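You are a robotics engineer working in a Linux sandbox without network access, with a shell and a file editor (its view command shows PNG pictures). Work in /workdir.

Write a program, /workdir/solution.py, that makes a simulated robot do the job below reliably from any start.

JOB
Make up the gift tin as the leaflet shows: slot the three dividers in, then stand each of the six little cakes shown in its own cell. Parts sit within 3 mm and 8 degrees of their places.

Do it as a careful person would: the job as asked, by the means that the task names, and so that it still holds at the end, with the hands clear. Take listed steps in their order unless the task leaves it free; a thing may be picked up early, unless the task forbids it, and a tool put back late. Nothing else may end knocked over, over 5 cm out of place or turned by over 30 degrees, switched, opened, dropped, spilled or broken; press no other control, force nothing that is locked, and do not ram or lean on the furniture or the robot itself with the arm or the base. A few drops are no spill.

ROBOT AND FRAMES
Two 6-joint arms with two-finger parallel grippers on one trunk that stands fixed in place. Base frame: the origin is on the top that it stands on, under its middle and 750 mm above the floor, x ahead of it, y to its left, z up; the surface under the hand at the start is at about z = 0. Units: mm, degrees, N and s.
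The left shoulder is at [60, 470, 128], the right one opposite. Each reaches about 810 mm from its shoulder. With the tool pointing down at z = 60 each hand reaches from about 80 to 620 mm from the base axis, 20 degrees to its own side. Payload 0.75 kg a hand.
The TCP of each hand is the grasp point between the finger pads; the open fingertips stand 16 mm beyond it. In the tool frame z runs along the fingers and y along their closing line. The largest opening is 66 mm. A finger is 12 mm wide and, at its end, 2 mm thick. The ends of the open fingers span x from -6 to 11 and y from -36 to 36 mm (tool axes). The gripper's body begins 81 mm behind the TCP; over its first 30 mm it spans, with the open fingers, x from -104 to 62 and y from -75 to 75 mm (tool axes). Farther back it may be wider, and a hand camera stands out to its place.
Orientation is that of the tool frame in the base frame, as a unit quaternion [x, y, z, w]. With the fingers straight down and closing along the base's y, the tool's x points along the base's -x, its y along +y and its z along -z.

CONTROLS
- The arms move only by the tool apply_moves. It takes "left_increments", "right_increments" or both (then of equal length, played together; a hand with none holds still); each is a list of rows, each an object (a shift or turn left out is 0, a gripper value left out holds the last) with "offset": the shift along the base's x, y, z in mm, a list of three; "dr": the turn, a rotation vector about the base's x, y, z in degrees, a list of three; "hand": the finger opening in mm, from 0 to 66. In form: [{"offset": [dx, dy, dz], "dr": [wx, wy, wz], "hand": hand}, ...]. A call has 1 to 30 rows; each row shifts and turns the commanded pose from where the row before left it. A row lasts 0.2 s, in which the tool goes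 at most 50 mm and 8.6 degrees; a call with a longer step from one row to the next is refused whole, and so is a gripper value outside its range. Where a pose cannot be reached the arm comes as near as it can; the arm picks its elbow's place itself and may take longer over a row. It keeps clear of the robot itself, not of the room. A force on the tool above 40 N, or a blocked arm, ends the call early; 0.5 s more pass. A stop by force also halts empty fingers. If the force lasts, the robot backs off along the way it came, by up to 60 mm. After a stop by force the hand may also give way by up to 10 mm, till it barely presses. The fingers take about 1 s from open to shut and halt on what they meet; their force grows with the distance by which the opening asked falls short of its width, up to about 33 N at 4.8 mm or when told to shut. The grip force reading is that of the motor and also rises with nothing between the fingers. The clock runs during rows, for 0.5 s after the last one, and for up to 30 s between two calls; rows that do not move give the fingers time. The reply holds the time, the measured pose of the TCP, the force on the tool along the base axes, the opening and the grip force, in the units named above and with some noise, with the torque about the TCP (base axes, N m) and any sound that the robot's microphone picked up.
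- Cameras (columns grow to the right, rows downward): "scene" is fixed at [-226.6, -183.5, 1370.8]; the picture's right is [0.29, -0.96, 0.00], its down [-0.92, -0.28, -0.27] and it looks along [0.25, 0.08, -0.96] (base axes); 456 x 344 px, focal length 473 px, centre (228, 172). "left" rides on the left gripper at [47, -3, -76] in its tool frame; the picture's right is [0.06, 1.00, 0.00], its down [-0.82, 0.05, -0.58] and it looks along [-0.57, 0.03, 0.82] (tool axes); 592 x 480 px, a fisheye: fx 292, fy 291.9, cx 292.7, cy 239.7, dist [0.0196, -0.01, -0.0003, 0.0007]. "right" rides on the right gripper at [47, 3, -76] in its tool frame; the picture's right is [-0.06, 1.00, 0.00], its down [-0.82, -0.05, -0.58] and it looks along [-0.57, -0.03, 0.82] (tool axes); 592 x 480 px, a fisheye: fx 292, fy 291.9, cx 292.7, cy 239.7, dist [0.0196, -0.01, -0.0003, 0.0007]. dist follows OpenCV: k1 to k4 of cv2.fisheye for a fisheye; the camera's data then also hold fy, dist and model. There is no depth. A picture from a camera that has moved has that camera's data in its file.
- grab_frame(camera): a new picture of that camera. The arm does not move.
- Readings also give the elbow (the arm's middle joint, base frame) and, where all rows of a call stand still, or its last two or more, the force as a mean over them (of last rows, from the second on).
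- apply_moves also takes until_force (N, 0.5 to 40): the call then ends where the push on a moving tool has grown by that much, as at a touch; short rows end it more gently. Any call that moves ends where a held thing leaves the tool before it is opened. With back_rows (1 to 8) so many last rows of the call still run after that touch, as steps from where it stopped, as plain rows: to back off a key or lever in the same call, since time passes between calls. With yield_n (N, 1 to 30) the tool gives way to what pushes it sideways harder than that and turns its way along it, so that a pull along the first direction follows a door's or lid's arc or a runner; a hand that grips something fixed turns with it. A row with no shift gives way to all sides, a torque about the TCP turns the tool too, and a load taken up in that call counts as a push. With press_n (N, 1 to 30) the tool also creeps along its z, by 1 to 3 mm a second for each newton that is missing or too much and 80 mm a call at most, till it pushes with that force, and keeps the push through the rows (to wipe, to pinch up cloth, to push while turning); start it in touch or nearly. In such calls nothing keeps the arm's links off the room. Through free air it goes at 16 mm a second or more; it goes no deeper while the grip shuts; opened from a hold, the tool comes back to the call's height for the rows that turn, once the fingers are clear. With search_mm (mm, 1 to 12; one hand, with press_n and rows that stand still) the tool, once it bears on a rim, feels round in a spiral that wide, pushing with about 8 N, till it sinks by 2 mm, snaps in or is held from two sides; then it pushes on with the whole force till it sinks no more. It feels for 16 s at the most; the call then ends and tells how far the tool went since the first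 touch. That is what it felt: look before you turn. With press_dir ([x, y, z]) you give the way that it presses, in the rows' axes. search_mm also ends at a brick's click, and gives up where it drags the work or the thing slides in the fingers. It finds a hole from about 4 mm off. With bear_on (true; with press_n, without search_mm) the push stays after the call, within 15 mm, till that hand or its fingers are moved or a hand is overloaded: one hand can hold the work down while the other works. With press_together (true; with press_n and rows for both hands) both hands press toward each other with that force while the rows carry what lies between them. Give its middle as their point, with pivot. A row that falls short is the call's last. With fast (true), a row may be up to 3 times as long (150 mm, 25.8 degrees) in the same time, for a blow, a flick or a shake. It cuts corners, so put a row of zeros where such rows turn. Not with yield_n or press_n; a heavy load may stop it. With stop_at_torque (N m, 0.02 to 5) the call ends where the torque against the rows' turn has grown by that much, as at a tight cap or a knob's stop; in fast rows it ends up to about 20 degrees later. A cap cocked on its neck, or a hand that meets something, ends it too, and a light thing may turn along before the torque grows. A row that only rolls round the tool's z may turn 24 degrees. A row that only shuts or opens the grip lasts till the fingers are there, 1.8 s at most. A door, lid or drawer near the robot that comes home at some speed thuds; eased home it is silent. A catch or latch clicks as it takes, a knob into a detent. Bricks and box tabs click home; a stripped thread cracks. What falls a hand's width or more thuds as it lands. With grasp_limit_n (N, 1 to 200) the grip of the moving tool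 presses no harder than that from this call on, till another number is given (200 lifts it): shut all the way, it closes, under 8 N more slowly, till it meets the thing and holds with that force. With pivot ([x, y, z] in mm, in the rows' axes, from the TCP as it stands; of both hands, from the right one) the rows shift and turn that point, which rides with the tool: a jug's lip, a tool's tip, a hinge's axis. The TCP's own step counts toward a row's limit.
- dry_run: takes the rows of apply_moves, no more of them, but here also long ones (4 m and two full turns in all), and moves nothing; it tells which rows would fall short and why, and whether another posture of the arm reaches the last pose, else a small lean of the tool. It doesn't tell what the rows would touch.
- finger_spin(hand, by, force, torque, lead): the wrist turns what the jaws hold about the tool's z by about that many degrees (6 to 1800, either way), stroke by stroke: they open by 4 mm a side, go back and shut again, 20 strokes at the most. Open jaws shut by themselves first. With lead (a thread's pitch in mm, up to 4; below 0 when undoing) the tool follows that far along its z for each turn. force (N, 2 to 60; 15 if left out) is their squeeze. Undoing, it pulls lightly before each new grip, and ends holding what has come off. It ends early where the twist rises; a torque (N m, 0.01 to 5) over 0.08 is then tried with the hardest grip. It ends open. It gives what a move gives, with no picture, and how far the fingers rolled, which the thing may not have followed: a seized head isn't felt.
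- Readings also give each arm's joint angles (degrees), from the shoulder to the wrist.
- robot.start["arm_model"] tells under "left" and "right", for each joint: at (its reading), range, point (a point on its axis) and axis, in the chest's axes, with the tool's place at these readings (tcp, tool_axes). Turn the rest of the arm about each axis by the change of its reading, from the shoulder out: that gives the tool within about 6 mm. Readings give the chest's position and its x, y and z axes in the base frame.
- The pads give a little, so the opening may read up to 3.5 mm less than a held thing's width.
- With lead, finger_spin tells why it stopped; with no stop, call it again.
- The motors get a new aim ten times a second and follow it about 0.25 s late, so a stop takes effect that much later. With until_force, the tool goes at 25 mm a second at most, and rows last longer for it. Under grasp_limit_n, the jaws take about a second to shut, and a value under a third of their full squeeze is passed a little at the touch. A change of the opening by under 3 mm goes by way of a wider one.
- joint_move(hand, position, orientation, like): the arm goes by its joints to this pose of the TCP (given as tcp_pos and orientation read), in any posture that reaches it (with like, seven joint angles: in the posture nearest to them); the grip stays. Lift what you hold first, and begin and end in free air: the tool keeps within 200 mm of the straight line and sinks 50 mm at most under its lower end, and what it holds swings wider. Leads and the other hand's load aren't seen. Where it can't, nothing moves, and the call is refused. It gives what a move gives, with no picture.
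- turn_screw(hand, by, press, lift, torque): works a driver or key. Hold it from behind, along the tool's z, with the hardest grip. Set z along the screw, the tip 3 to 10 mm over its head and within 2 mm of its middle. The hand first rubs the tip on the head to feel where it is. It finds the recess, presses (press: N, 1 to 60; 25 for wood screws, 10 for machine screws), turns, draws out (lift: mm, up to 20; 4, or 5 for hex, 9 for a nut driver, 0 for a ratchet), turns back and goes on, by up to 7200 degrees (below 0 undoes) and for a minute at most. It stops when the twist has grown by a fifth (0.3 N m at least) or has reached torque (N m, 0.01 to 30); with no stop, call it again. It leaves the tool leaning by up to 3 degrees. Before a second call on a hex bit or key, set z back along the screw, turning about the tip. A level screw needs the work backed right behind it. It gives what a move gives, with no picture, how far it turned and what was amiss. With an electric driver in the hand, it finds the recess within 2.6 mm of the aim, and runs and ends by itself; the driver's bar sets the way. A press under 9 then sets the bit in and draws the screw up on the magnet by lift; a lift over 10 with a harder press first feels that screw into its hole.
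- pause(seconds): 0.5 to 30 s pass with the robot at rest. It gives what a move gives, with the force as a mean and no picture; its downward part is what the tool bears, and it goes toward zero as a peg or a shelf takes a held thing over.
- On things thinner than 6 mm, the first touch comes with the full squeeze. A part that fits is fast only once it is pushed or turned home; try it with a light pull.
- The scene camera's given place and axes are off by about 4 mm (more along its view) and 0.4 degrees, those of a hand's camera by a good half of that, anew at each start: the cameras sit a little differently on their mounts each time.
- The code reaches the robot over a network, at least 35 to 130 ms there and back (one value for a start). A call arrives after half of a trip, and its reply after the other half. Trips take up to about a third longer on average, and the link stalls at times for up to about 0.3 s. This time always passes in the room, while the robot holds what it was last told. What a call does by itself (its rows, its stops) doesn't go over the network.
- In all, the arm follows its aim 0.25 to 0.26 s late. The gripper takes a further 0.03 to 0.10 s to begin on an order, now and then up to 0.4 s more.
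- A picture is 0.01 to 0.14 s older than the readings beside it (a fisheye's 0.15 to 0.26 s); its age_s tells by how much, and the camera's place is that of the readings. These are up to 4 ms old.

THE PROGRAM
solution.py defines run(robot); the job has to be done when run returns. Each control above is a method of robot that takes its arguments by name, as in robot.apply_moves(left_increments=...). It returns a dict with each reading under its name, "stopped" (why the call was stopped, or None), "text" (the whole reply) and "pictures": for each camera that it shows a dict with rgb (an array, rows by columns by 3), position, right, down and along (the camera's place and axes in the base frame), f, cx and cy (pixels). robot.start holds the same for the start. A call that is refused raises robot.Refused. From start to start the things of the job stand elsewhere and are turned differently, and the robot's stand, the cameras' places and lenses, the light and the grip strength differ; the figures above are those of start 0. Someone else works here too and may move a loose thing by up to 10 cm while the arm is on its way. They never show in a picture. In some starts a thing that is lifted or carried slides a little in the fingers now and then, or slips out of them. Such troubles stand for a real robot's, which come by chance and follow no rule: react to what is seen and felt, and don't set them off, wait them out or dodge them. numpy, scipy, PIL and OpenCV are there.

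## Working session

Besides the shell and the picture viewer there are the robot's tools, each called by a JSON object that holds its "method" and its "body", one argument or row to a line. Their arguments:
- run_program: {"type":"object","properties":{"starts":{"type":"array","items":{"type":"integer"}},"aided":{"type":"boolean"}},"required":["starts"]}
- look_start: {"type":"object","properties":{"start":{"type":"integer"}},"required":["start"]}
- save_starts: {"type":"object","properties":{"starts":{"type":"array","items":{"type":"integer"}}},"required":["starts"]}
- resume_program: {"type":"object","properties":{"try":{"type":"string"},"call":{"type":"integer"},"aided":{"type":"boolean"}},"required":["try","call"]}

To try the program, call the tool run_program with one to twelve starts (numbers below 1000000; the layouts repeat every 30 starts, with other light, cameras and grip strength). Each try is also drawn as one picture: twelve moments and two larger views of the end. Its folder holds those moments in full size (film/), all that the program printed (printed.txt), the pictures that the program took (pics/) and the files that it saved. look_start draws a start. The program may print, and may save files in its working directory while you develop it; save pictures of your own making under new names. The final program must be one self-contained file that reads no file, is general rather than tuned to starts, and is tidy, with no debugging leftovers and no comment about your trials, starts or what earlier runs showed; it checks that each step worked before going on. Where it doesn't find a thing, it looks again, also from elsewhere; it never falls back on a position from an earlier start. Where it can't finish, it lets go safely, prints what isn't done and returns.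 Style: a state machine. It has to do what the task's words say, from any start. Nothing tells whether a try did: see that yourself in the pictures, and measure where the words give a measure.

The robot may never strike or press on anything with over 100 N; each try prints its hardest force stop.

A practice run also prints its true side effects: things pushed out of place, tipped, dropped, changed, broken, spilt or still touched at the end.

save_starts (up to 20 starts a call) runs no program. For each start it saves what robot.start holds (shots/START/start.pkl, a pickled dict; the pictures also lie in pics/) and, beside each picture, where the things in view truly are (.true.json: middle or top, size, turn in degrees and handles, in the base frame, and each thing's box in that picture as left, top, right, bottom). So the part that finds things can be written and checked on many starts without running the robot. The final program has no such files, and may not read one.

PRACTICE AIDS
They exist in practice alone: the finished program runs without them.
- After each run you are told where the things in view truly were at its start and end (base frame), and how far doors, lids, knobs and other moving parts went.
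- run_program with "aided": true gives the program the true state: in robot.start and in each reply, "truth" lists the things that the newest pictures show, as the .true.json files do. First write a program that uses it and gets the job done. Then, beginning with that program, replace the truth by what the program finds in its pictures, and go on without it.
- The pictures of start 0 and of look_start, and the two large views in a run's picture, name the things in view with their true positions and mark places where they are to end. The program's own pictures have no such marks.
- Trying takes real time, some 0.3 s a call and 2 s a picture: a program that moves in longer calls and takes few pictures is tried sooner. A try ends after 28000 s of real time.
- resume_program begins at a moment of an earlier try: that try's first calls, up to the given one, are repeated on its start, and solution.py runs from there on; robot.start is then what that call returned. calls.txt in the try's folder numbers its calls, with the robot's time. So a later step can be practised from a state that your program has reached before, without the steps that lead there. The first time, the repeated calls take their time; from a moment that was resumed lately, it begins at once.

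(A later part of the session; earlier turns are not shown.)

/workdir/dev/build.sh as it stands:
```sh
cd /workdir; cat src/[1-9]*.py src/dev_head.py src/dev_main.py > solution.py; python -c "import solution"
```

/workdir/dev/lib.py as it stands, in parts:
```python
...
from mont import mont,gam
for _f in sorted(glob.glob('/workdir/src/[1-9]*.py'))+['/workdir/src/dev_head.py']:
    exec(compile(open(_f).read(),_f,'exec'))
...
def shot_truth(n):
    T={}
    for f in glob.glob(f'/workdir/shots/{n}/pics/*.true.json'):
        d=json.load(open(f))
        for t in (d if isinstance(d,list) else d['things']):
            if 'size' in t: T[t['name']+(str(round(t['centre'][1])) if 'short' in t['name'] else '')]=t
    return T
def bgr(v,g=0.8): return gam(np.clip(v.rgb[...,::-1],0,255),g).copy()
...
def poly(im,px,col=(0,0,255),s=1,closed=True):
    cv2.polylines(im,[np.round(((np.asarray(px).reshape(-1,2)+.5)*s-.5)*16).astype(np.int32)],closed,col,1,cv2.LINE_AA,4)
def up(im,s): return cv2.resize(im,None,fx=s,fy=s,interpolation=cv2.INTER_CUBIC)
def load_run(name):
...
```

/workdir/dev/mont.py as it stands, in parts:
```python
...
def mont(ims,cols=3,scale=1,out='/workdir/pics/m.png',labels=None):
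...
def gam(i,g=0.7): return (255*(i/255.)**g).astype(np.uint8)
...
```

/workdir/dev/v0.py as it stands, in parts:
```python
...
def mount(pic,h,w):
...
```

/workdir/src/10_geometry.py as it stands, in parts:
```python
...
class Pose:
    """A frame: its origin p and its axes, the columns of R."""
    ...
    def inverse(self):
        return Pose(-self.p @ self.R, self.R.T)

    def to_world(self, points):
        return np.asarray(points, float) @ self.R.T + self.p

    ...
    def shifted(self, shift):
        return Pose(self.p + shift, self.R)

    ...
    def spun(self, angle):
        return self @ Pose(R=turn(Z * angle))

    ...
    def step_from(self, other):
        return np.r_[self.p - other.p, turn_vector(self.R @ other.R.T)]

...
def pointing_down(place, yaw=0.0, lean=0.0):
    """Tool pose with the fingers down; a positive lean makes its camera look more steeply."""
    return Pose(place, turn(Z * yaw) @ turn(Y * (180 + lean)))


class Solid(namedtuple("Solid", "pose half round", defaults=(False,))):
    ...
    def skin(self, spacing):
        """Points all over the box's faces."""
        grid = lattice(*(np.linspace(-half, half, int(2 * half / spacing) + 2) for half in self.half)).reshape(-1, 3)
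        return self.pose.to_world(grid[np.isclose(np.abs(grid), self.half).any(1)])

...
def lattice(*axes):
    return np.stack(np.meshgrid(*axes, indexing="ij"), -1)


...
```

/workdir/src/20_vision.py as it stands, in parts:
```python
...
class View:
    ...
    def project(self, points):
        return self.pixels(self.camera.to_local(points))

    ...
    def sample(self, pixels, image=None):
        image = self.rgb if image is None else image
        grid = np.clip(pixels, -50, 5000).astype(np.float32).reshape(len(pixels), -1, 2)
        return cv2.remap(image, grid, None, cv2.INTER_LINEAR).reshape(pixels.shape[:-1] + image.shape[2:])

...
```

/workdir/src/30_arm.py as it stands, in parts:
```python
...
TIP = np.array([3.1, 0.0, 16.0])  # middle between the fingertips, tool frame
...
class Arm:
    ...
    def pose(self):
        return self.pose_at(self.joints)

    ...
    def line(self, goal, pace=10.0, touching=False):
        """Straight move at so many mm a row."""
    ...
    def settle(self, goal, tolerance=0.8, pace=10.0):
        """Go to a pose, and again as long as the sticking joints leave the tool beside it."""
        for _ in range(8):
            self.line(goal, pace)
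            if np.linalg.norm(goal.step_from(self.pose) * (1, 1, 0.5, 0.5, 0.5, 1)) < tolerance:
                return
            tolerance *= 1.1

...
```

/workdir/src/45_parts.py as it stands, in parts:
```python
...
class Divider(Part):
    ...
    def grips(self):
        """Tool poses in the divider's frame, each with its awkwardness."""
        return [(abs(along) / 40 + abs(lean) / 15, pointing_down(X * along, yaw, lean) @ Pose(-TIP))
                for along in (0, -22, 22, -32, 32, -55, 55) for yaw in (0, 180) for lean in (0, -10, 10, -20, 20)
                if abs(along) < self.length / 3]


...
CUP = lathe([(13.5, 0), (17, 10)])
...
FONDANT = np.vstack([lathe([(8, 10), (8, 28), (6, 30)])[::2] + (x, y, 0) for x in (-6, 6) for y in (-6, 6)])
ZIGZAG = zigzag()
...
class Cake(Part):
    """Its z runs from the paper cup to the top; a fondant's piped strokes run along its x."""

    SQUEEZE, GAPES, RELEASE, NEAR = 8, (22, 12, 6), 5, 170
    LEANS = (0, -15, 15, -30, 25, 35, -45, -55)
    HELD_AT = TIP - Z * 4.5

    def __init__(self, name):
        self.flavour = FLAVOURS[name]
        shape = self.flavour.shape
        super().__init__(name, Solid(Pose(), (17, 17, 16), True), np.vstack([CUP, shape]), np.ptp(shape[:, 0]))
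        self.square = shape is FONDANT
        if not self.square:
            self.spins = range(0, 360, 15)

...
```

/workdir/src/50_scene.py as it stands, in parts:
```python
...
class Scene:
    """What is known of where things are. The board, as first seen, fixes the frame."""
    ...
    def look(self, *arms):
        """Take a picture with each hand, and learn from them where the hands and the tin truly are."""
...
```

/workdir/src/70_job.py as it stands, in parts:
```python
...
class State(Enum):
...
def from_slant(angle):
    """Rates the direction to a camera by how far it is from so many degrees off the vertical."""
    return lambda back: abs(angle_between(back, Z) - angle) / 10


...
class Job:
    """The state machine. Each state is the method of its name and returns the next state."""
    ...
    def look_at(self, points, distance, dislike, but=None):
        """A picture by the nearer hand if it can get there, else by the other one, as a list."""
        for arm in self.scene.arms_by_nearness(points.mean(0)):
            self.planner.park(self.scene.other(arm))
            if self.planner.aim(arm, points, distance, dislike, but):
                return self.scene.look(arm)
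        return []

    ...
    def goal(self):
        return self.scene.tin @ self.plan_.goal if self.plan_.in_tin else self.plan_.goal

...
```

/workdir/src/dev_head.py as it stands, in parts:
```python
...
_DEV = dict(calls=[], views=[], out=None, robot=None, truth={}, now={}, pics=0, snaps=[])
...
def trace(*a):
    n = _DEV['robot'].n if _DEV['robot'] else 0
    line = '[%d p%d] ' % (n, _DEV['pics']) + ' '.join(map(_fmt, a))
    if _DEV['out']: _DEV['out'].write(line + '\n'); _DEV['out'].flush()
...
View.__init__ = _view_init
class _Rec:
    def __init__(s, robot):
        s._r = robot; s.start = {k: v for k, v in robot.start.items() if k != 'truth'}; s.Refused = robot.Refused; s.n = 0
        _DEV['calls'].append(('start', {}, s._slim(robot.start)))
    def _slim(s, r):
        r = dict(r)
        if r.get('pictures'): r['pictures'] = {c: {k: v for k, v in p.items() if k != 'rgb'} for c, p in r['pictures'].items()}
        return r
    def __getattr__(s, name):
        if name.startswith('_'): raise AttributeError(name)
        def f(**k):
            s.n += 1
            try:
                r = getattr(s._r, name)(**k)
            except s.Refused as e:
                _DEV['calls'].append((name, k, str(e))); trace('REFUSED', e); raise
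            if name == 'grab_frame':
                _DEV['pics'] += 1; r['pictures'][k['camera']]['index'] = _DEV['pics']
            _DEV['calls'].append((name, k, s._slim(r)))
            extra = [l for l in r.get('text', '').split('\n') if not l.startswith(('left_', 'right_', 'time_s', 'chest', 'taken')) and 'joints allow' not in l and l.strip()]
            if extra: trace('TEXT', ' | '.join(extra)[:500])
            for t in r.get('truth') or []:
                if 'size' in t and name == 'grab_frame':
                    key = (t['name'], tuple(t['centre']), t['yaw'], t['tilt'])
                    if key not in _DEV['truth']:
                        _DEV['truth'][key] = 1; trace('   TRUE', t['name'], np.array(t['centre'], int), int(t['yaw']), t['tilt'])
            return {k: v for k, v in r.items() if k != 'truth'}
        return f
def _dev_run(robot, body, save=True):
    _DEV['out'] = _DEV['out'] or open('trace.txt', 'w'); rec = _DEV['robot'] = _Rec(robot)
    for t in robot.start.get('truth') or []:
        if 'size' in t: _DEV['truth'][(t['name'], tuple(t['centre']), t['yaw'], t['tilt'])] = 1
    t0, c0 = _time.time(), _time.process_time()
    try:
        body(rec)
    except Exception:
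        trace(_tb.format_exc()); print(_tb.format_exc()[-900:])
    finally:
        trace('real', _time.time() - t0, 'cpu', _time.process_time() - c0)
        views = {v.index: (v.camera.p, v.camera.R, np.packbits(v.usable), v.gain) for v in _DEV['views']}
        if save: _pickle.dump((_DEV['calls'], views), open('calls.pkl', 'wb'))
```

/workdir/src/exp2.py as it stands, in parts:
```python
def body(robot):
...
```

```bash
cd /workdir && cat dev/mont.py && cat > /tmp/a.py <<'E'
exec(open('/workdir/dev/lib.py').read())
calls,V=load_run('012_start2')
mont([bgr(V[k]) for k in (49,50,51,52,53,57)],3)
E
python /tmp/a.py
```

```text
import sys,cv2,numpy as np,pickle
def mont(ims,cols=3,scale=1,out='/workdir/pics/m.png',labels=None):
    ims=[cv2.resize(i,None,fx=scale,fy=scale,interpolation=cv2.INTER_CUBIC if scale>1 else cv2.INTER_AREA) for i in ims]
    H=max(i.shape[0] for i in ims);W=max(i.shape[1] for i in ims)
    rows=(len(ims)+cols-1)//cols
    M=np.zeros((rows*H,min(cols,len(ims))*W,3),np.uint8)
    for k,i in enumerate(ims):
        i=np.ascontiguousarray(i)
        if labels: cv2.putText(i,str(labels[k]),(4,16),0,0.5,(0,255,255),1,cv2.LINE_AA)
        M[k//cols*H:k//cols*H+i.shape[0],k%cols*W:k%cols*W+i.shape[1]]=i
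    cv2.imwrite(out,M)
def gam(i,g=0.7): return (255*(i/255.)**g).astype(np.uint8)
if __name__=='__main__':
    L=pickle.load(open(sys.argv[1]+'/log.pkl','rb'))
    ids=[int(a) for a in sys.argv[2].split(',')]
    mont([gam(L[i]['pic']['rgb'][...,::-1],0.8) for i in ids],int(sys.argv[3]),float(sys.argv[4]),labels=[f"{i} {L[i]['tag']}" for i in ids])
```

View /workdir/pics/m.png

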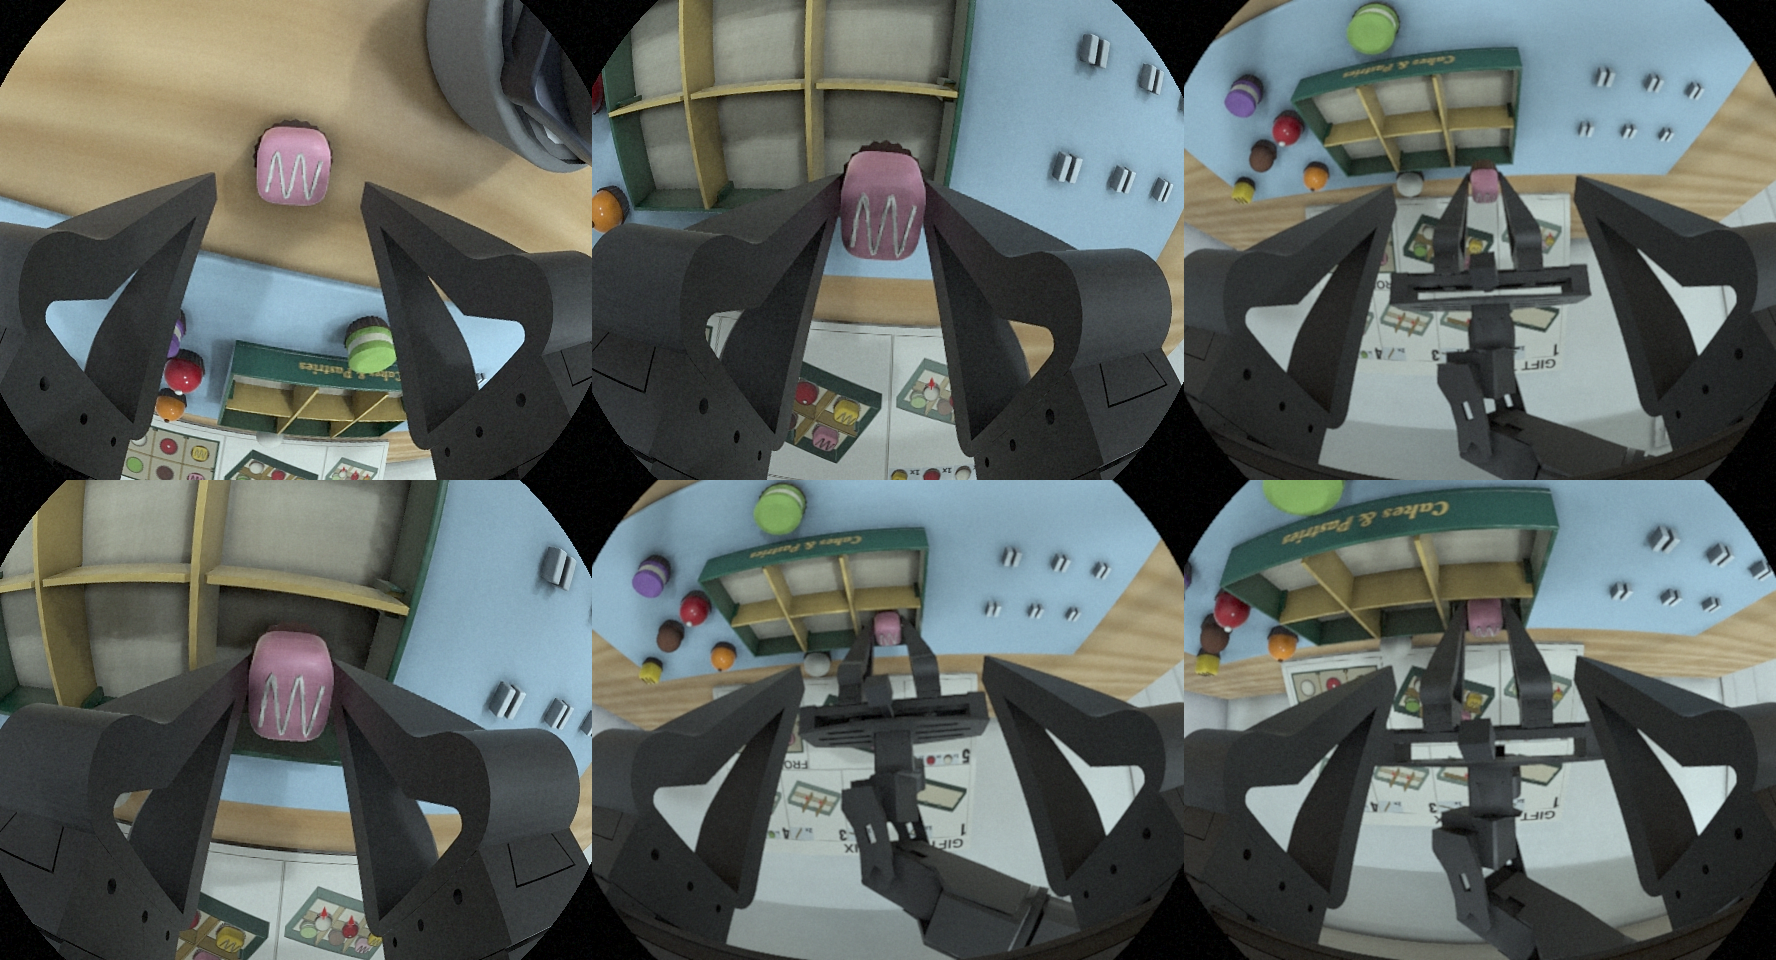

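```bash
cd /workdir && cat > /tmp/a.py <<'E'
exec(open('/workdir/dev/lib.py').read())
calls,V=load_run('012_start1')
for k in (2,55):
    for t in V[k].truth:
        if 'tin' in t['name'] or 'size' not in t: print({a:b for a,b in t.items() if a!='box'})
    print()
E
python /tmp/a.py | cut -c1-220 | head -40; grep -n -B8 -A6 "missed the" runs/012_start1/trace.txt | cut -c1-200; grep -n -B10 -A12 "left the tool" runs/012_start1/trace.txt | cut -c1-220 | head -50
```

```text
{'name': 'gift tin leaflet', 'centre': [453.0, 59.0, 133.0], 'size': [420.0, 193.0, 265.0], 'yaw': -92.0, 'tilt': 0, 'foot_top_z': [0.0, 265.0]}

{'name': 'gift tin', 'centre': [191.0, -1.0, 22.0], 'size': [183.0, 124.0, 28.0], 'yaw': -90.0, 'tilt': 0, 'foot_top_z': [8.0, 36.0]}
{'name': 'gift tin leaflet', 'centre': [453.0, 59.0, 133.0], 'size': [420.0, 193.0, 265.0], 'yaw': -92.0, 'tilt': 0, 'foot_top_z': [0.0, 265.0]}

139-[89 p30] MISFIT short divider 297.03 <0.3 296.9 -5.0 y-179.9 t0.5>
140-[89 p30]  choose short divider 2.94 230
141-[89 p30] PLAN left <213.9 275.5 35.9 y-179.8 t179.5> 28 <214.0 -21.6 41.0 y-179.9 t180.0> <188.9 -21.6 25.0 y-179.9 t0.0>
142-[89 p30] STATE PICK short divider
143-[93 p31] look l [0.0 0.1 0.0 -0.8 -0.1 -0.0 -0.1 0.0 0.0] [22 21] [22 21]
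144-[93 p31]   divider [-1.3 -0.0 0.0 -0.0 0.0 -0.2] [93] [93]
145-[93 p31]  track short divider <190.1 275.4 20.0 y179.9 t0.5> [1.3 0.0 0.0 0.0 -0.0 -0.2] 2.22
146-[95 p31] GRIP 12.90 33.00 [1.7 -0.0 2.8 -0.2 -0.3 -0.1]
147:[95 p31] TROUBLE the fingers missed the short divider
148-[95 p31] STATE RECOVER short divider
149-[99 p31] STATE FIND short divider
150-[99 p31]  aim left [190.1 275.4 20.0] 2.76 <187.9 230.5 124.4 y-90.0 t145.0> True
151-[101 p32]    TRUE long divider [190 4 25] 90 0
152-[101 p32]    TRUE short divider [190 221 21] -180 0
153-[101 p32]    TRUE short divider [190 271 21] -180 0
313-[186 p58]  track pink fondant <202.8 -197.6 23.9 y34.2 t0.0> [0.8 -0.1 -0.2 0.0 0.0 0.0] 1.36
314-[189 p58] GRIP 27.90 5.20 [1.5 0.8 -0.7 0.1 -0.2 -0.1]
315-[189 p58] STATE CARRY pink fondant
316-[191 p58] STATE SET_DOWN pink fondant
317-[191 p58]  aim left [218.7 63.1 68.0] 8.12 <133.6 114.6 118.3 y150.0 t130.0> False
318-[191 p58]  aim left [218.7 63.1 68.0] 8.74 <84.2 143.2 136.8 y150.0 t130.0> False
319-[191 p58]  aim left [218.7 63.1 68.0] 9.63 <314.5 155.8 175.0 y45.0 t145.0> True
320-[193 p59]    TRUE pink fondant cake [218 62 71] -90 0
321-[194 p60] look rl [0.1 0.1 -0.0 -0.0 -0.4 -0.3 0.1 -0.0 0.1 -1.3 -0.4 -0.2 -0.1 -0.1 -0.0] [9 66 59 128] [9 89 103 232]
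322-[194 p60]  track pink fondant <216.4 69.4 70.7 y35.5 t0.4> [-0.5 2.0 -0.2 -0.1 -0.2 35.0] 1.05
323:[195 p60] TEXT stopped in row 3 (right hand): the held thing left the tool; the commanded pose is now the measured one
324:[195 p60] TROUBLE the right arm stopped: stopped in row 3 (right hand): the held thing left the tool; the commanded pose is now the measured one
325-[195 p60] STATE RECOVER pink fondant
326-[197 p60] STATE FIND pink fondant
327-[198 p60]  aim left [221.0 63.8 25.0] 2.38 <240.4 72.5 104.2 y30.0 t175.0> True
328-[200 p61]    TRUE pink fondant cake [216 57 28] -90 0
329-[200 p61] look l [-0.0 0.1 0.1 0.0 -0.0 0.3 -0.0 0.0 -0.1] [46 76] [61 195]
330-[200 p61]  aim left [221.0 63.8 25.0] 2.86 <203.8 76.2 104.2 y150.0 t175.0> True
331-[202 p62] look l [0.1 -0.5 -0.0 -0.2 0.3 -0.2 0.0 -0.0 0.0] [44 121] [45 204]
332-[202 p62]   cake pink fondant 2 0.747/0 0.765/26 0.630/74 0.732/50 0.678/75 0.742/45
333-[202 p62]   cake pink fondant 2 0.794/0 0.808/32 0.708/75 0.772/53 0.724/75 0.581/78
334-[202 p62]  locate pink fondant <221.0 63.8 25.0 y0.0 t0.0> -> <213.8 63.6 32.9 y1.9 t32.2> 1.15
335-[202 p62]   cake chocolate truffle 1 0.961/0 0.894/19 0.822/29 0.845/69 0.871/49 0.668/59
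336-[202 p62]  locate chocolate truffle <58.1 -161.7 24.2 y0.0 t0.0> -> <59.1 -166.0 23.9 y0.0 t0.0> 1.37
```

```bash
cd /workdir && grep -h "GRIP" runs/012_start*/trace.txt runs/011_start*/trace.txt | cut -c1-100; grep -E "TRUE.*(tin|board)|stage|DIPPED|SEATED|ALIGN|RELEASE" runs/012_start1/trace.txt | cut -c1-150 | head -60
```

```text
[41 p14] GRIP 1.40 32.50 [0.1 0.4 -0.3 -0.0 0.2 -0.0]
[95 p31] GRIP 12.90 33.00 [1.7 -0.0 2.8 -0.2 -0.3 -0.1]
[110 p34] GRIP 1.40 33.00 [0.0 -0.5 1.7 0.3 0.1 -0.2]
[146 p45] GRIP 1.40 33.10 [0.2 0.1 -1.3 0.0 0.3 0.1]
[189 p58] GRIP 27.90 5.20 [1.5 0.8 -0.7 0.1 -0.2 -0.1]
[38 p14] GRIP 1.10 33.10 [0.5 0.1 0.9 0.1 -0.0 0.1]
[77 p25] GRIP 1.10 32.90 [0.2 0.2 1.6 -0.0 -0.1 0.0]
[117 p38] GRIP 1.10 32.90 [0.6 0.4 1.6 -0.0 -0.0 0.2]
[155 p49] GRIP 28.10 6.30 [0.0 -1.3 3.2 -0.2 0.1 -0.1]
[38 p14] GRIP 1.40 27.80 [-0.1 0.4 1.2 -0.2 0.1 0.4]
[79 p25] GRIP 1.40 27.90 [-0.9 -0.4 1.6 -0.3 -0.3 -0.4]
[115 p36] GRIP 1.40 27.80 [0.9 -0.4 0.8 -0.1 -0.1 -0.4]
[156 p49] GRIP 28.30 4.30 [1.7 1.9 3.1 0.4 -0.2 0.1]
[36 p14] GRIP 1.40 21.90 [0.6 0.3 0.1 0.0 -0.0 0.2]
[77 p26] GRIP 1.40 22.10 [-0.1 -0.3 -0.0 0.0 -0.1 -0.1]
[117 p37] GRIP 1.40 22.10 [-0.3 -0.3 0.7 0.0 -0.2 -0.1]
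[153 p48] GRIP 27.60 6.10 [-1.7 1.3 -0.1 0.2 0.2 -0.2]
[36 p14] GRIP 1.10 33.00 [0.9 -0.2 1.5 -0.1 -0.0 0.0]
[68 p22] GRIP 1.10 32.90 [-1.3 -0.3 0.0 -0.3 0.1 -0.1]
[54 p18] ALIGN 3.35 [-3.1 0.2 -0.8 -0.0 0.6 0.2]
[59 p20] ALIGN 2.76 [2.6 -0.4 0.7 0.1 -0.3 -0.0]
[65 p22] ALIGN 2.45 [-2.4 0.2 0.1 -0.1 0.4 -0.0]
[68 p24] ALIGN 0.59 [-0.2 0.1 0.5 0.0 -0.3 -0.0]
[69 p24]  stage [0.3 0.1 1.7 0.1 -0.0 0.2]
[70 p24]  stage [0.5 0.0 1.3 -0.0 -0.1 0.2]
[71 p24]  stage [0.8 0.0 -0.8 -0.2 0.2 0.2]
[72 p25]    TRUE gift tin [190 4 22] -90 0
[73 p26] DIPPED 1.79 [-0.1 0.1 13.4 -0.1 0.9 0.2]
[74 p26] SEATED [0.4 0.2 2.4 0.2 -0.0 0.2]
[74 p26] STATE RELEASE long divider
[101 p32]    TRUE blue pastry board [190 6 9] -90 0
[119 p38] ALIGN 0.38 [-0.2 -0.0 -0.0 -0.1 -0.2 0.2]
[120 p38]  stage [-0.6 1.4 1.5 0.3 0.0 0.1]
[121 p38]  stage [0.3 1.1 1.7 0.1 -0.0 0.0]
[122 p38]  stage [-0.3 2.4 4.1 0.6 0.4 -0.2]
[124 p40] DIPPED 3.68 [0.1 2.2 19.1 0.4 0.5 -0.4]
[125 p40] SEATED [-0.5 2.6 1.1 0.7 0.1 0.2]
[125 p40] STATE RELEASE short divider
[131 p41]    TRUE gift tin [191 1 22] -90 0
[157 p49] ALIGN 1.49 [-0.2 -1.3 -0.2 -0.3 0.2 0.1]
[162 p51] ALIGN 0.55 [0.2 0.2 -0.6 -0.1 0.1 0.1]
[163 p51]  stage [-0.3 0.1 -0.4 -0.1 0.0 0.3]
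[164 p51]  stage [0.2 1.0 -0.3 -0.1 0.0 0.0]
[165 p51]  stage [-0.7 1.1 0.8 -0.3 0.1 -0.0]
[167 p53] DIPPED 1.52 [-0.1 0.8 16.4 -0.6 0.3 -0.2]
[168 p53] SEATED [-0.6 2.7 0.3 0.1 0.0 -0.2]
[168 p53] STATE RELEASE short divider
[174 p54]    TRUE gift tin [191 -1 22] -90 0
```

```bash
cd /workdir && ls runs/012_start1 runs/012_start1/film; ls runs | head -30
```

```text
runs/012_start1:
calls.pkl
calls.txt
film
film.png
pics
printed.txt
solution.py
trace.txt

runs/012_start1/film:
00_0s.png
01_22s.png
02_51s.png
03_83s.png
04_110s.png
05_138s.png
06_174s.png
07_219s.png
08_285s.png
09_354s.png
10_429s.png
11_529s.png
002_start1
004_start2
005_start2
005_start21
005_start54
006_start21
007_start21
008_start21
008_start5
009_start21
010_start0
010_start11
010_start14
010_start22
010_start3
010_start4
011_start2
012_start1
012_start2
012_start5
012_start6
```

View /workdir/runs/012_start1/film.png

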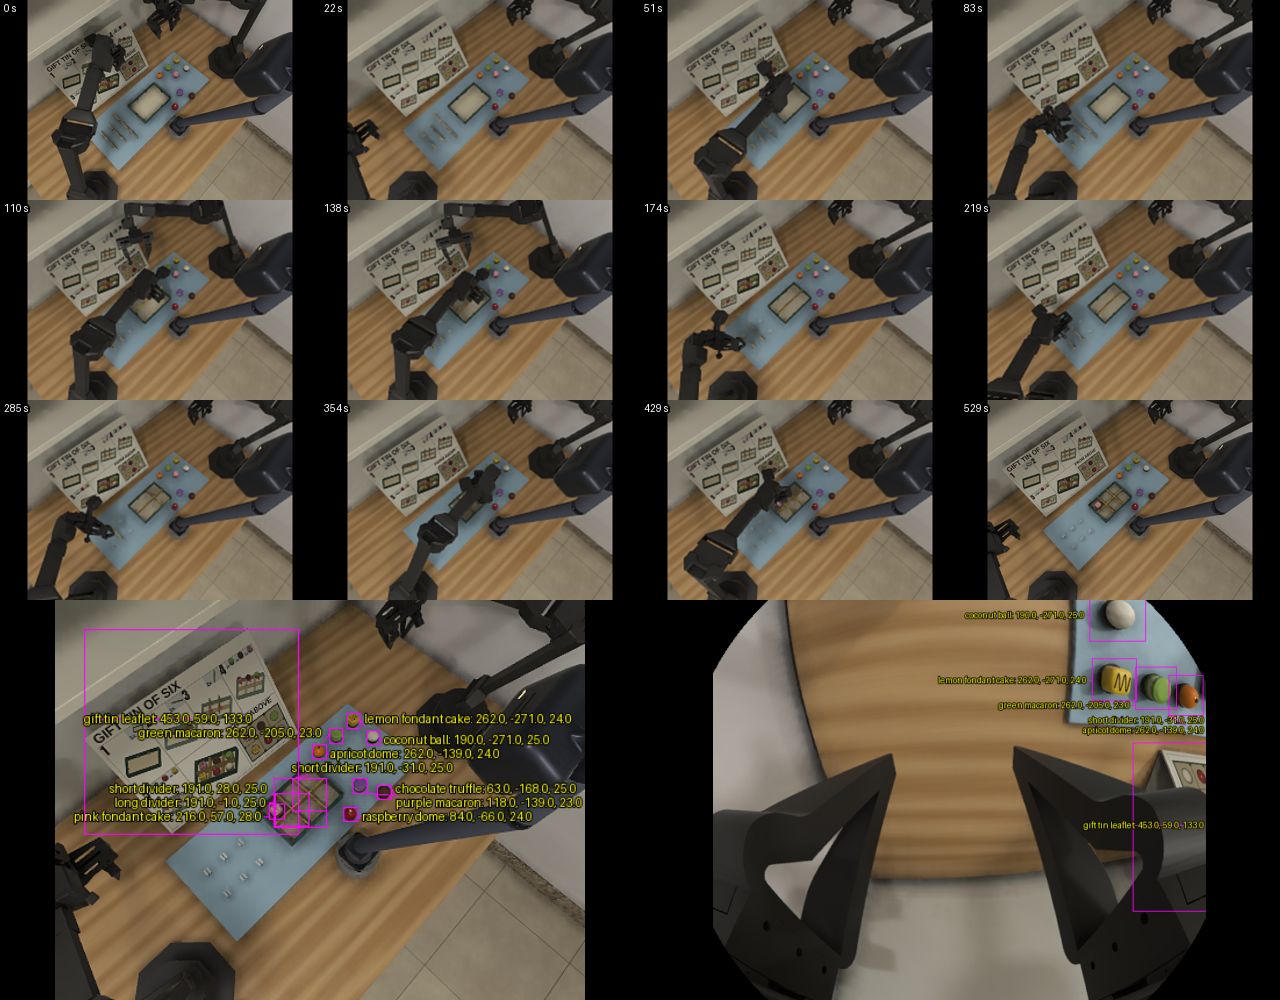

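```bash
cd /workdir && cat > /tmp/a.py <<'E'
exec(open('/workdir/dev/lib.py').read())
calls,V=load_run('012_start2')
top = lattice(*2 * [np.arange(-15, 15.1, 0.5)], [14.5])[:, :, 0]
ims=[]
for k,p,y in ((47,(91.5,-75.1,16),12),(48,(91.5,-75.1,16),12),(49,(90.8,-74.9,16),13),(50,(324.3,72.8,74.5),0),(51,(324.3,72.8,74.5),0),(52,(322,71.5,35),4),(53,(322,71.5,35),4)):
    v=V[k];pose=Pose(p).spun(y)
    L=[np.abs(cv2.matchTemplate(v.sample(v.project(pose.spun(a).to_world(top)))[...,1],ZIGZAG,cv2.TM_CCOEFF_NORMED)).max() for a in range(-90,90,6)]
    print(k,np.round(L,2))
    ims.append(up(gam(np.clip(v.sample(v.project(pose.to_world(top)))[...,::-1],0,255),.8),4))
ims.append(up(cv2.cvtColor((ZIGZAG*255).astype(np.uint8),cv2.COLOR_GRAY2BGR),4))
mont(ims,8)
E
python /tmp/a.py
```

```text
47 [0.16 0.17 0.15 0.17 0.16 0.15 0.16 0.18 0.19 0.22 0.23 0.22 0.19 0.23 0.42 0.53 0.45 0.31 0.23 0.17 0.13 0.1  0.09 0.13 0.17 0.18 0.18 0.17 0.18 0.16]
48 [0.17 0.18 0.17 0.15 0.15 0.13 0.17 0.19 0.21 0.22 0.22 0.2  0.16 0.36 0.61 0.73 0.64 0.42 0.27 0.23 0.24 0.24 0.21 0.18 0.15 0.16 0.16 0.15 0.13 0.15]
49 [0.16 0.16 0.14 0.14 0.12 0.14 0.15 0.18 0.19 0.2  0.18 0.21 0.18 0.28 0.52 0.61 0.48 0.29 0.19 0.16 0.15 0.15 0.15 0.14 0.12 0.09 0.1  0.11 0.13 0.16]
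50 [0.14 0.14 0.15 0.16 0.17 0.18 0.17 0.16 0.17 0.17 0.16 0.15 0.22 0.3  0.34 0.28 0.17 0.15 0.21 0.25 0.27 0.23 0.18 0.19 0.18 0.17 0.14 0.13 0.13 0.13]
51 [0.19 0.18 0.13 0.12 0.12 0.16 0.17 0.15 0.17 0.21 0.24 0.27 0.27 0.22 0.21 0.25 0.3  0.31 0.29 0.3  0.29 0.26 0.23 0.2  0.17 0.14 0.13 0.13 0.13 0.15]
52 [0.16 0.19 0.22 0.23 0.24 0.24 0.21 0.16 0.15 0.16 0.15 0.15 0.11 0.11 0.1  0.09 0.12 0.11 0.12 0.11 0.09 0.08 0.07 0.06 0.1  0.11 0.13 0.12 0.12 0.14]
53 [0.21 0.23 0.24 0.25 0.25 0.23 0.19 0.15 0.16 0.17 0.16 0.13 0.11 0.11 0.14 0.17 0.2  0.2  0.17 0.14 0.15 0.14 0.11 0.09 0.09 0.12 0.16 0.2  0.21 0.19]
```

View /workdir/pics/m.png

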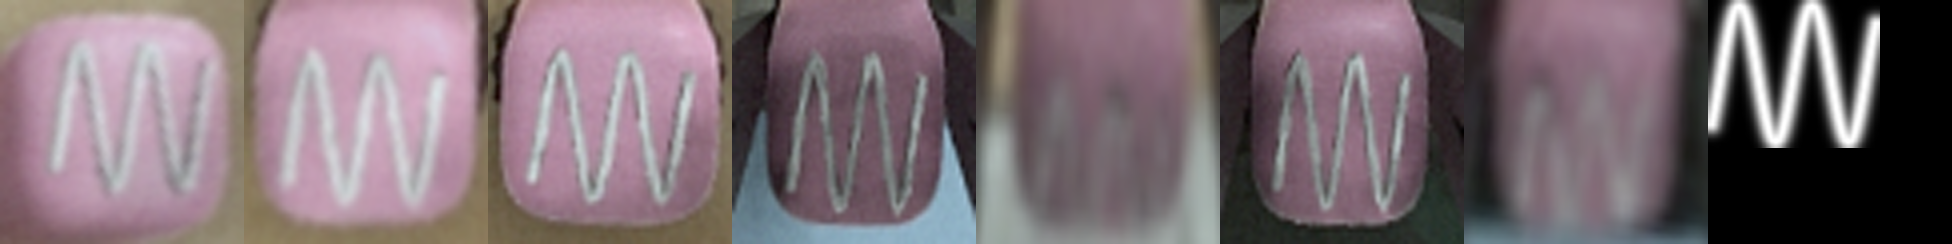

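```bash
cd /workdir && cat > /tmp/a.py <<'E'
exec(open('/workdir/dev/lib.py').read())
calls,V=load_run('012_start2')
ims=[]
for k,p,y in ((49,(90.8,-74.9,16),13),(50,(324.3,72.8,74.5),0),(51,(324.3,72.8,74.5),0),(55,(323.4,70.7,73.9),0)):
    v=V[k];pose=Pose(p).spun(y)
    c=v.project(pose.p).astype(int);d=math.dist(v.camera.p,p);h=int(28*292/d);s=240/h
    im=up(bgr(v)[c[1]-h:c[1]+h,c[0]-h:c[0]+h],s)
    ims.append(im.copy())
    for P in (FONDANT,CUP):
        poly(im,cv2.convexHull((v.project(pose.to_world(P))-c+h).astype(np.float32)),s=s)
    ims.append(im)
mont(ims[::2]+ims[1::2],4)
E
python /tmp/a.py
```

```text
(no output)
```

View /workdir/pics/m.png

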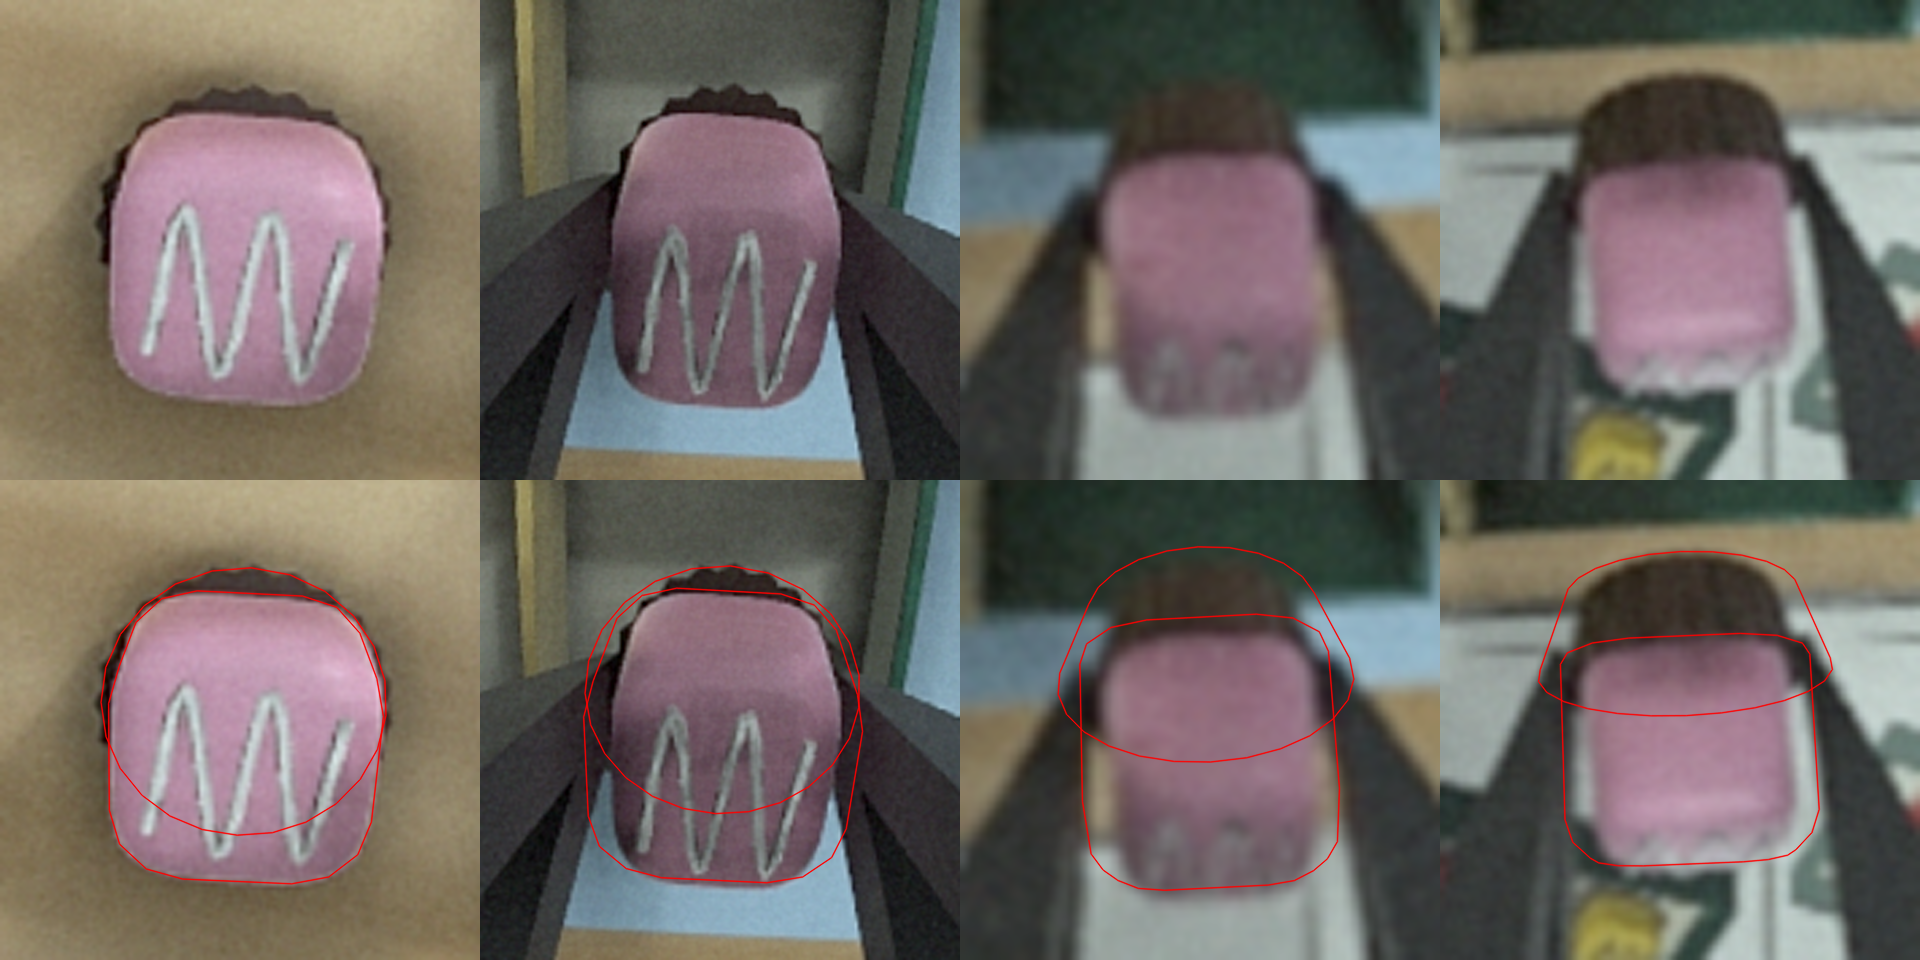

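```bash
cd /workdir && cat > /tmp/a.py <<'E'
exec(open('/workdir/dev/lib.py').read())
for r in ('012_start1','012_start2'):
    calls,V=load_run(r)
    last=None
    for i,c in enumerate(calls):
        if isinstance(c[2],dict):
            for t in c[2].get('truth') or []:
                if 'pink' in t['name']:
                    d={a:b for a,b in t.items() if a not in('box','name')}
                    if d!=last and (r[-1]=='1' or i<170): print(i,d)
                    last=d
print({k:t['size'] for k,t in shot_truth(1).items()})
print([ (i,c[2]['left_gripper_width'],c[2]['left_grip_force']) for i,c in enumerate(calls) if 153<i<200 and c[0]=='apply_moves'][::3])
calls,V=load_run('012_start1')
ims=[]
for k in (61,62,63,64):
    v=V[k];p=(216,63,28);pose=Pose(p)
    c=v.project(pose.p).astype(int);d=math.dist(v.camera.p,p);h=int(38*292/d);s=240/h
    im=up(bgr(v)[c[1]-h:c[1]+h,c[0]-h:c[0]+h],s)
    for P in (FONDANT,CUP):
        poly(im,cv2.convexHull((v.project(pose.to_world(P))-c+h).astype(np.float32)),s=s)
    ims.append(im)
mont(ims,4)
E
python /tmp/a.py; cat runs/012_start1/printed.txt | tail -20
```

```text
0 {'centre': [204.0, -203.0, 24.0], 'size': [34.0, 34.0, 31.0], 'yaw': -56.0, 'tilt': 0, 'foot_top_z': [8.0, 39.0]}
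95 {'centre': [204.0, -202.0, 24.0], 'size': [34.0, 34.0, 31.0], 'yaw': -56.0, 'tilt': 0, 'foot_top_z': [8.0, 39.0]}
190 {'centre': [203.0, -204.0, 67.0], 'size': [34.0, 34.0, 31.0], 'yaw': -56.0, 'tilt': 0, 'foot_top_z': [52.0, 83.0]}
191 {'centre': [218.0, 61.0, 71.0], 'size': [34.0, 34.0, 31.0], 'yaw': -90.0, 'tilt': 0, 'foot_top_z': [55.0, 86.0]}
192 {'centre': [218.0, 62.0, 71.0], 'size': [34.0, 34.0, 31.0], 'yaw': -90.0, 'tilt': 0, 'foot_top_z': [55.0, 87.0]}
195 {'centre': [216.0, 57.0, 28.0], 'size': [34.0, 34.0, 31.0], 'yaw': -90.0, 'tilt': 0, 'foot_top_z': [12.0, 43.0]}
0 {'centre': [92.0, -85.0, 16.0], 'size': [34.0, 34.0, 31.0], 'yaw': 102.0, 'tilt': 0, 'foot_top_z': [0.0, 31.0]}
155 {'centre': [91.0, -84.0, 16.0], 'size': [34.0, 34.0, 31.0], 'yaw': 102.0, 'tilt': 0, 'foot_top_z': [0.0, 31.0]}
156 {'centre': [91.0, -84.0, 63.0], 'size': [34.0, 34.0, 31.0], 'yaw': 102.0, 'tilt': 0, 'foot_top_z': [47.0, 79.0]}
157 {'centre': [323.0, 62.0, 76.0], 'size': [34.0, 34.0, 31.0], 'yaw': 89.0, 'tilt': 1, 'foot_top_z': [60.0, 92.0]}
158 {'centre': [323.0, 63.0, 76.0], 'size': [34.0, 34.0, 31.0], 'yaw': 88.0, 'tilt': 1, 'foot_top_z': [60.0, 91.0]}
159 {'centre': [323.0, 63.0, 76.0], 'size': [34.0, 34.0, 31.0], 'yaw': 88.0, 'tilt': 1, 'foot_top_z': [60.0, 92.0]}
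162 {'centre': [321.0, 62.0, 57.0], 'size': [34.0, 34.0, 31.0], 'yaw': 93.0, 'tilt': 1, 'foot_top_z': [41.0, 72.0]}
163 {'centre': [321.0, 63.0, 59.0], 'size': [34.0, 34.0, 31.0], 'yaw': 94.0, 'tilt': 0, 'foot_top_z': [44.0, 75.0]}
164 {'centre': [321.0, 61.0, 62.0], 'size': [34.0, 34.0, 31.0], 'yaw': 93.0, 'tilt': 1, 'foot_top_z': [46.0, 78.0]}
165 {'centre': [321.0, 64.0, 34.0], 'size': [34.0, 34.0, 31.0], 'yaw': 93.0, 'tilt': 0, 'foot_top_z': [18.0, 50.0]}
166 {'centre': [320.0, 63.0, 33.0], 'size': [34.0, 34.0, 31.0], 'yaw': 93.0, 'tilt': 0, 'foot_top_z': [18.0, 49.0]}
167 {'centre': [321.0, 62.0, 36.0], 'size': [34.0, 34.0, 31.0], 'yaw': 94.0, 'tilt': 0, 'foot_top_z': [20.0, 51.0]}
169 {'centre': [321.0, 61.0, 36.0], 'size': [34.0, 34.0, 31.0], 'yaw': 94.0, 'tilt': 0, 'foot_top_z': [20.0, 51.0]}
{'long divider': [176.0, 2.0, 26.0], 'short divider220': [117.0, 2.0, 26.0], 'short divider270': [117.0, 2.0, 26.0], 'pink fondant cake': [34.0, 34.0, 31.0], 'chocolate truffle': [34.0, 34.0, 33.0], 'green macaron': [34.0, 34.0, 30.0], 'lemon fondant cake': [34.0, 34.0, 31.0], 'raspberry dome': [34.0, 34.0, 32.0], 'coconut ball': [34.0, 34.0, 33.0], 'gift tin leaflet': [420.0, 193.0, 265.0], 'gift tin': [183.0, 124.0, 28.0], 'apricot dome': [34.0, 34.0, 32.0], 'blue pastry board': [640.0, 260.0, 17.0], 'purple macaron': [34.0, 34.0, 30.0]}
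[(154, 50.2, 0.0), (157, 26.6, 6.3), (162, 26.6, 5.8), (165, 26.6, 6.3), (170, 26.6, 5.7), (175, 26.6, 6.4), (180, 26.6, 5.9), (185, 25.1, 6.3), (190, 25.1, 6.9), (195, 25.1, 6.8)]
pick: the fingers missed the short divider
set_down: the right arm stopped: stopped in row 3 (right hand): the held thing left the tool; the commanded pose is now the measured one
pick: the pink fondant is no longer where it was
pick: the pink fondant is no longer where it was
pick: the pink fondant is no longer where it was
Not done: pink fondant, chocolate truffle, green macaron, lemon fondant, raspberry dome, coconut ball
```

View /workdir/pics/m.png

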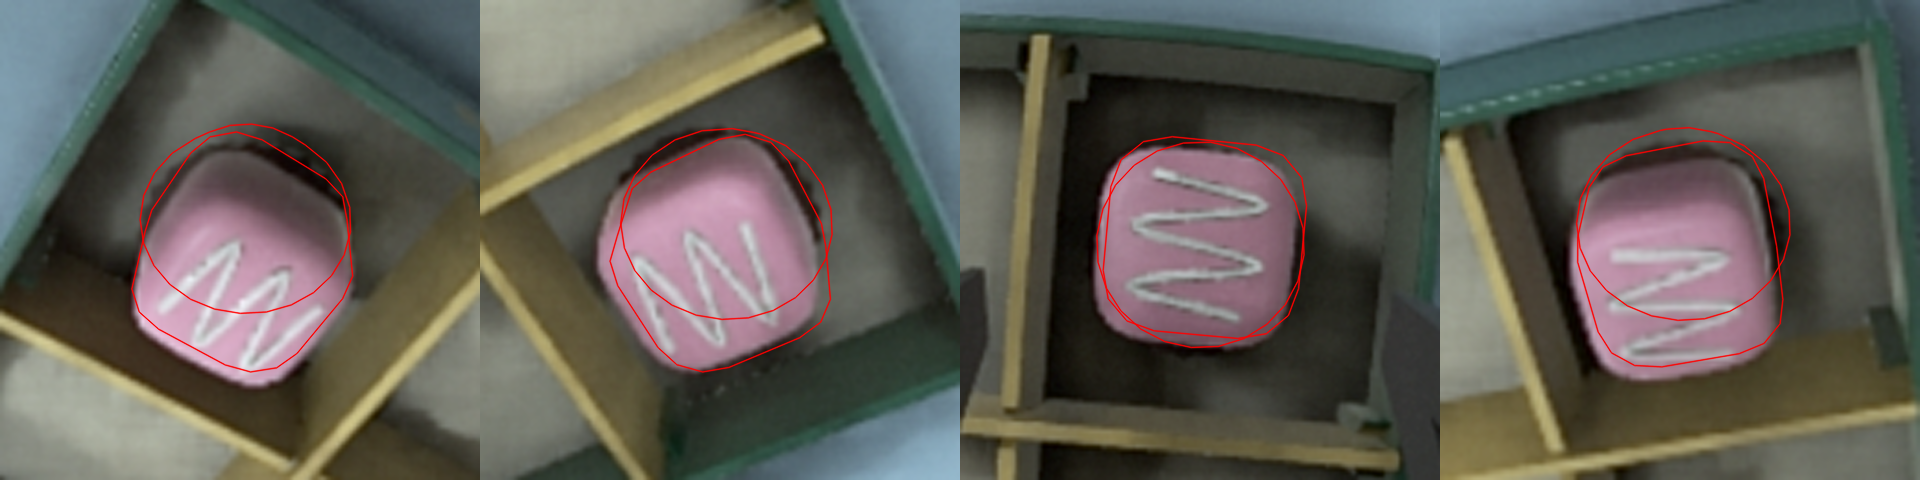

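```bash
cd /workdir && python - <<'E'
import re
p='src/45_parts.py';s=open(p).read()
s=s.replace("pointing_down(X * along, yaw, lean) @ Pose(-TIP))","pointing_down((along, 0, 3), yaw, lean) @ Pose(-TIP))")
s=s.replace("SQUEEZE, GAPES, RELEASE, NEAR = 8, (22, 12, 6), 5, 170","SQUEEZE, GAPES, RELEASE, NEAR = 4, (18, 10, 5), 4, 170")
s=s.replace("np.vstack([CUP, shape]), np.ptp(shape[:, 0]))","np.vstack([CUP, shape]), 34)")
open(p,'w').write(s)
E
cat > src/dev_main.py <<'E'
def _set_down(self):
    arm = self.plan_.arm
    self.scene.look(arm); trace('HELD', self.part.name, arm.pose @ arm.grip.inverse(), arm.opening)
    if self.plan_.in_tin:
        arm.settle(self.goal.shifted(Z * 32) @ arm.grip, 1.5)
        arm.settle(self.goal.shifted(Z * 6) @ arm.grip, 1.5)
        self.scene.look(arm); trace('HELD', self.part.name, arm.pose @ arm.grip.inverse(), arm.opening)
    arm.settle(self.goal.shifted(Z * 6) @ arm.grip)
    arm.line(self.goal.shifted(-Z) @ arm.grip, 2, touching=True)
    trace('SEATED', Pose().step_from((arm.pose @ arm.grip.inverse()).inverse() @ self.goal))
    return State.RELEASE
Job.set_down = _set_down
_release = Job.release
def _rel(self):
    state = _release(self)
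    part = self.part
    if isinstance(part, Cake) and self.plan_.in_tin:
        self.look_at(part.pose.to_world(part.body.skin(40)), 170, from_slant(0), part); trace('TOP', part.name, part.pose, self.scene.tin)
        self.look_at(part.pose.to_world(part.body.skin(40)), 250, from_slant(0), part); trace('TOP', part.name, part.pose, self.scene.tin)
        self.look_at(part.pose.to_world(part.body.skin(40)), 190, from_slant(20), part); trace('SLANT', part.name, part.pose, self.scene.tin)
        part.placed = True
        return State.NEXT_PART
    return state
Job.release = _rel
_run = run
def run(robot): _dev_run(robot, _run)
E
python - <<'E'
p='/workdir/src/dev_head.py';s=open(p).read()
s=s.replace("class _Rec:","""_look = Scene.look
def _scene_look(s, *arms):
    views = _look(s, *arms)
    pr = lambda p: p and (p.p, p.R)
    for arm, v in zip(arms, views):
        _DEV['snaps'].append((v.index, dict(board=pr(s.board), tin=pr(s.tin), leaflet=pr(s.leaflet), stand=pr(s.stand), tool=pr(v.camera @ arm.mount.inverse()), opening=arm.opening,
                                            held=arm.held and arm.held.name, grip=pr(arm.grip), parts=[(pr(p.pose), p.placed) for p in s.dividers + s.cakes],
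                                            screens=[(pr(x.pose), x.half, x.round) for x in v.screens])))
    return views
Scene.look = _scene_look
class _Rec:""")
s=s.replace("if save: _pickle.dump((_DEV['calls'], views), open('calls.pkl', 'wb'))","if save: _pickle.dump((_DEV['calls'], views), open('calls.pkl', 'wb')); _pickle.dump(dict(_DEV['snaps']), open('snaps.pkl', 'wb'))")
open(p,'w').write(s)
E
sh dev/build.sh
```

```text
(no output)
```

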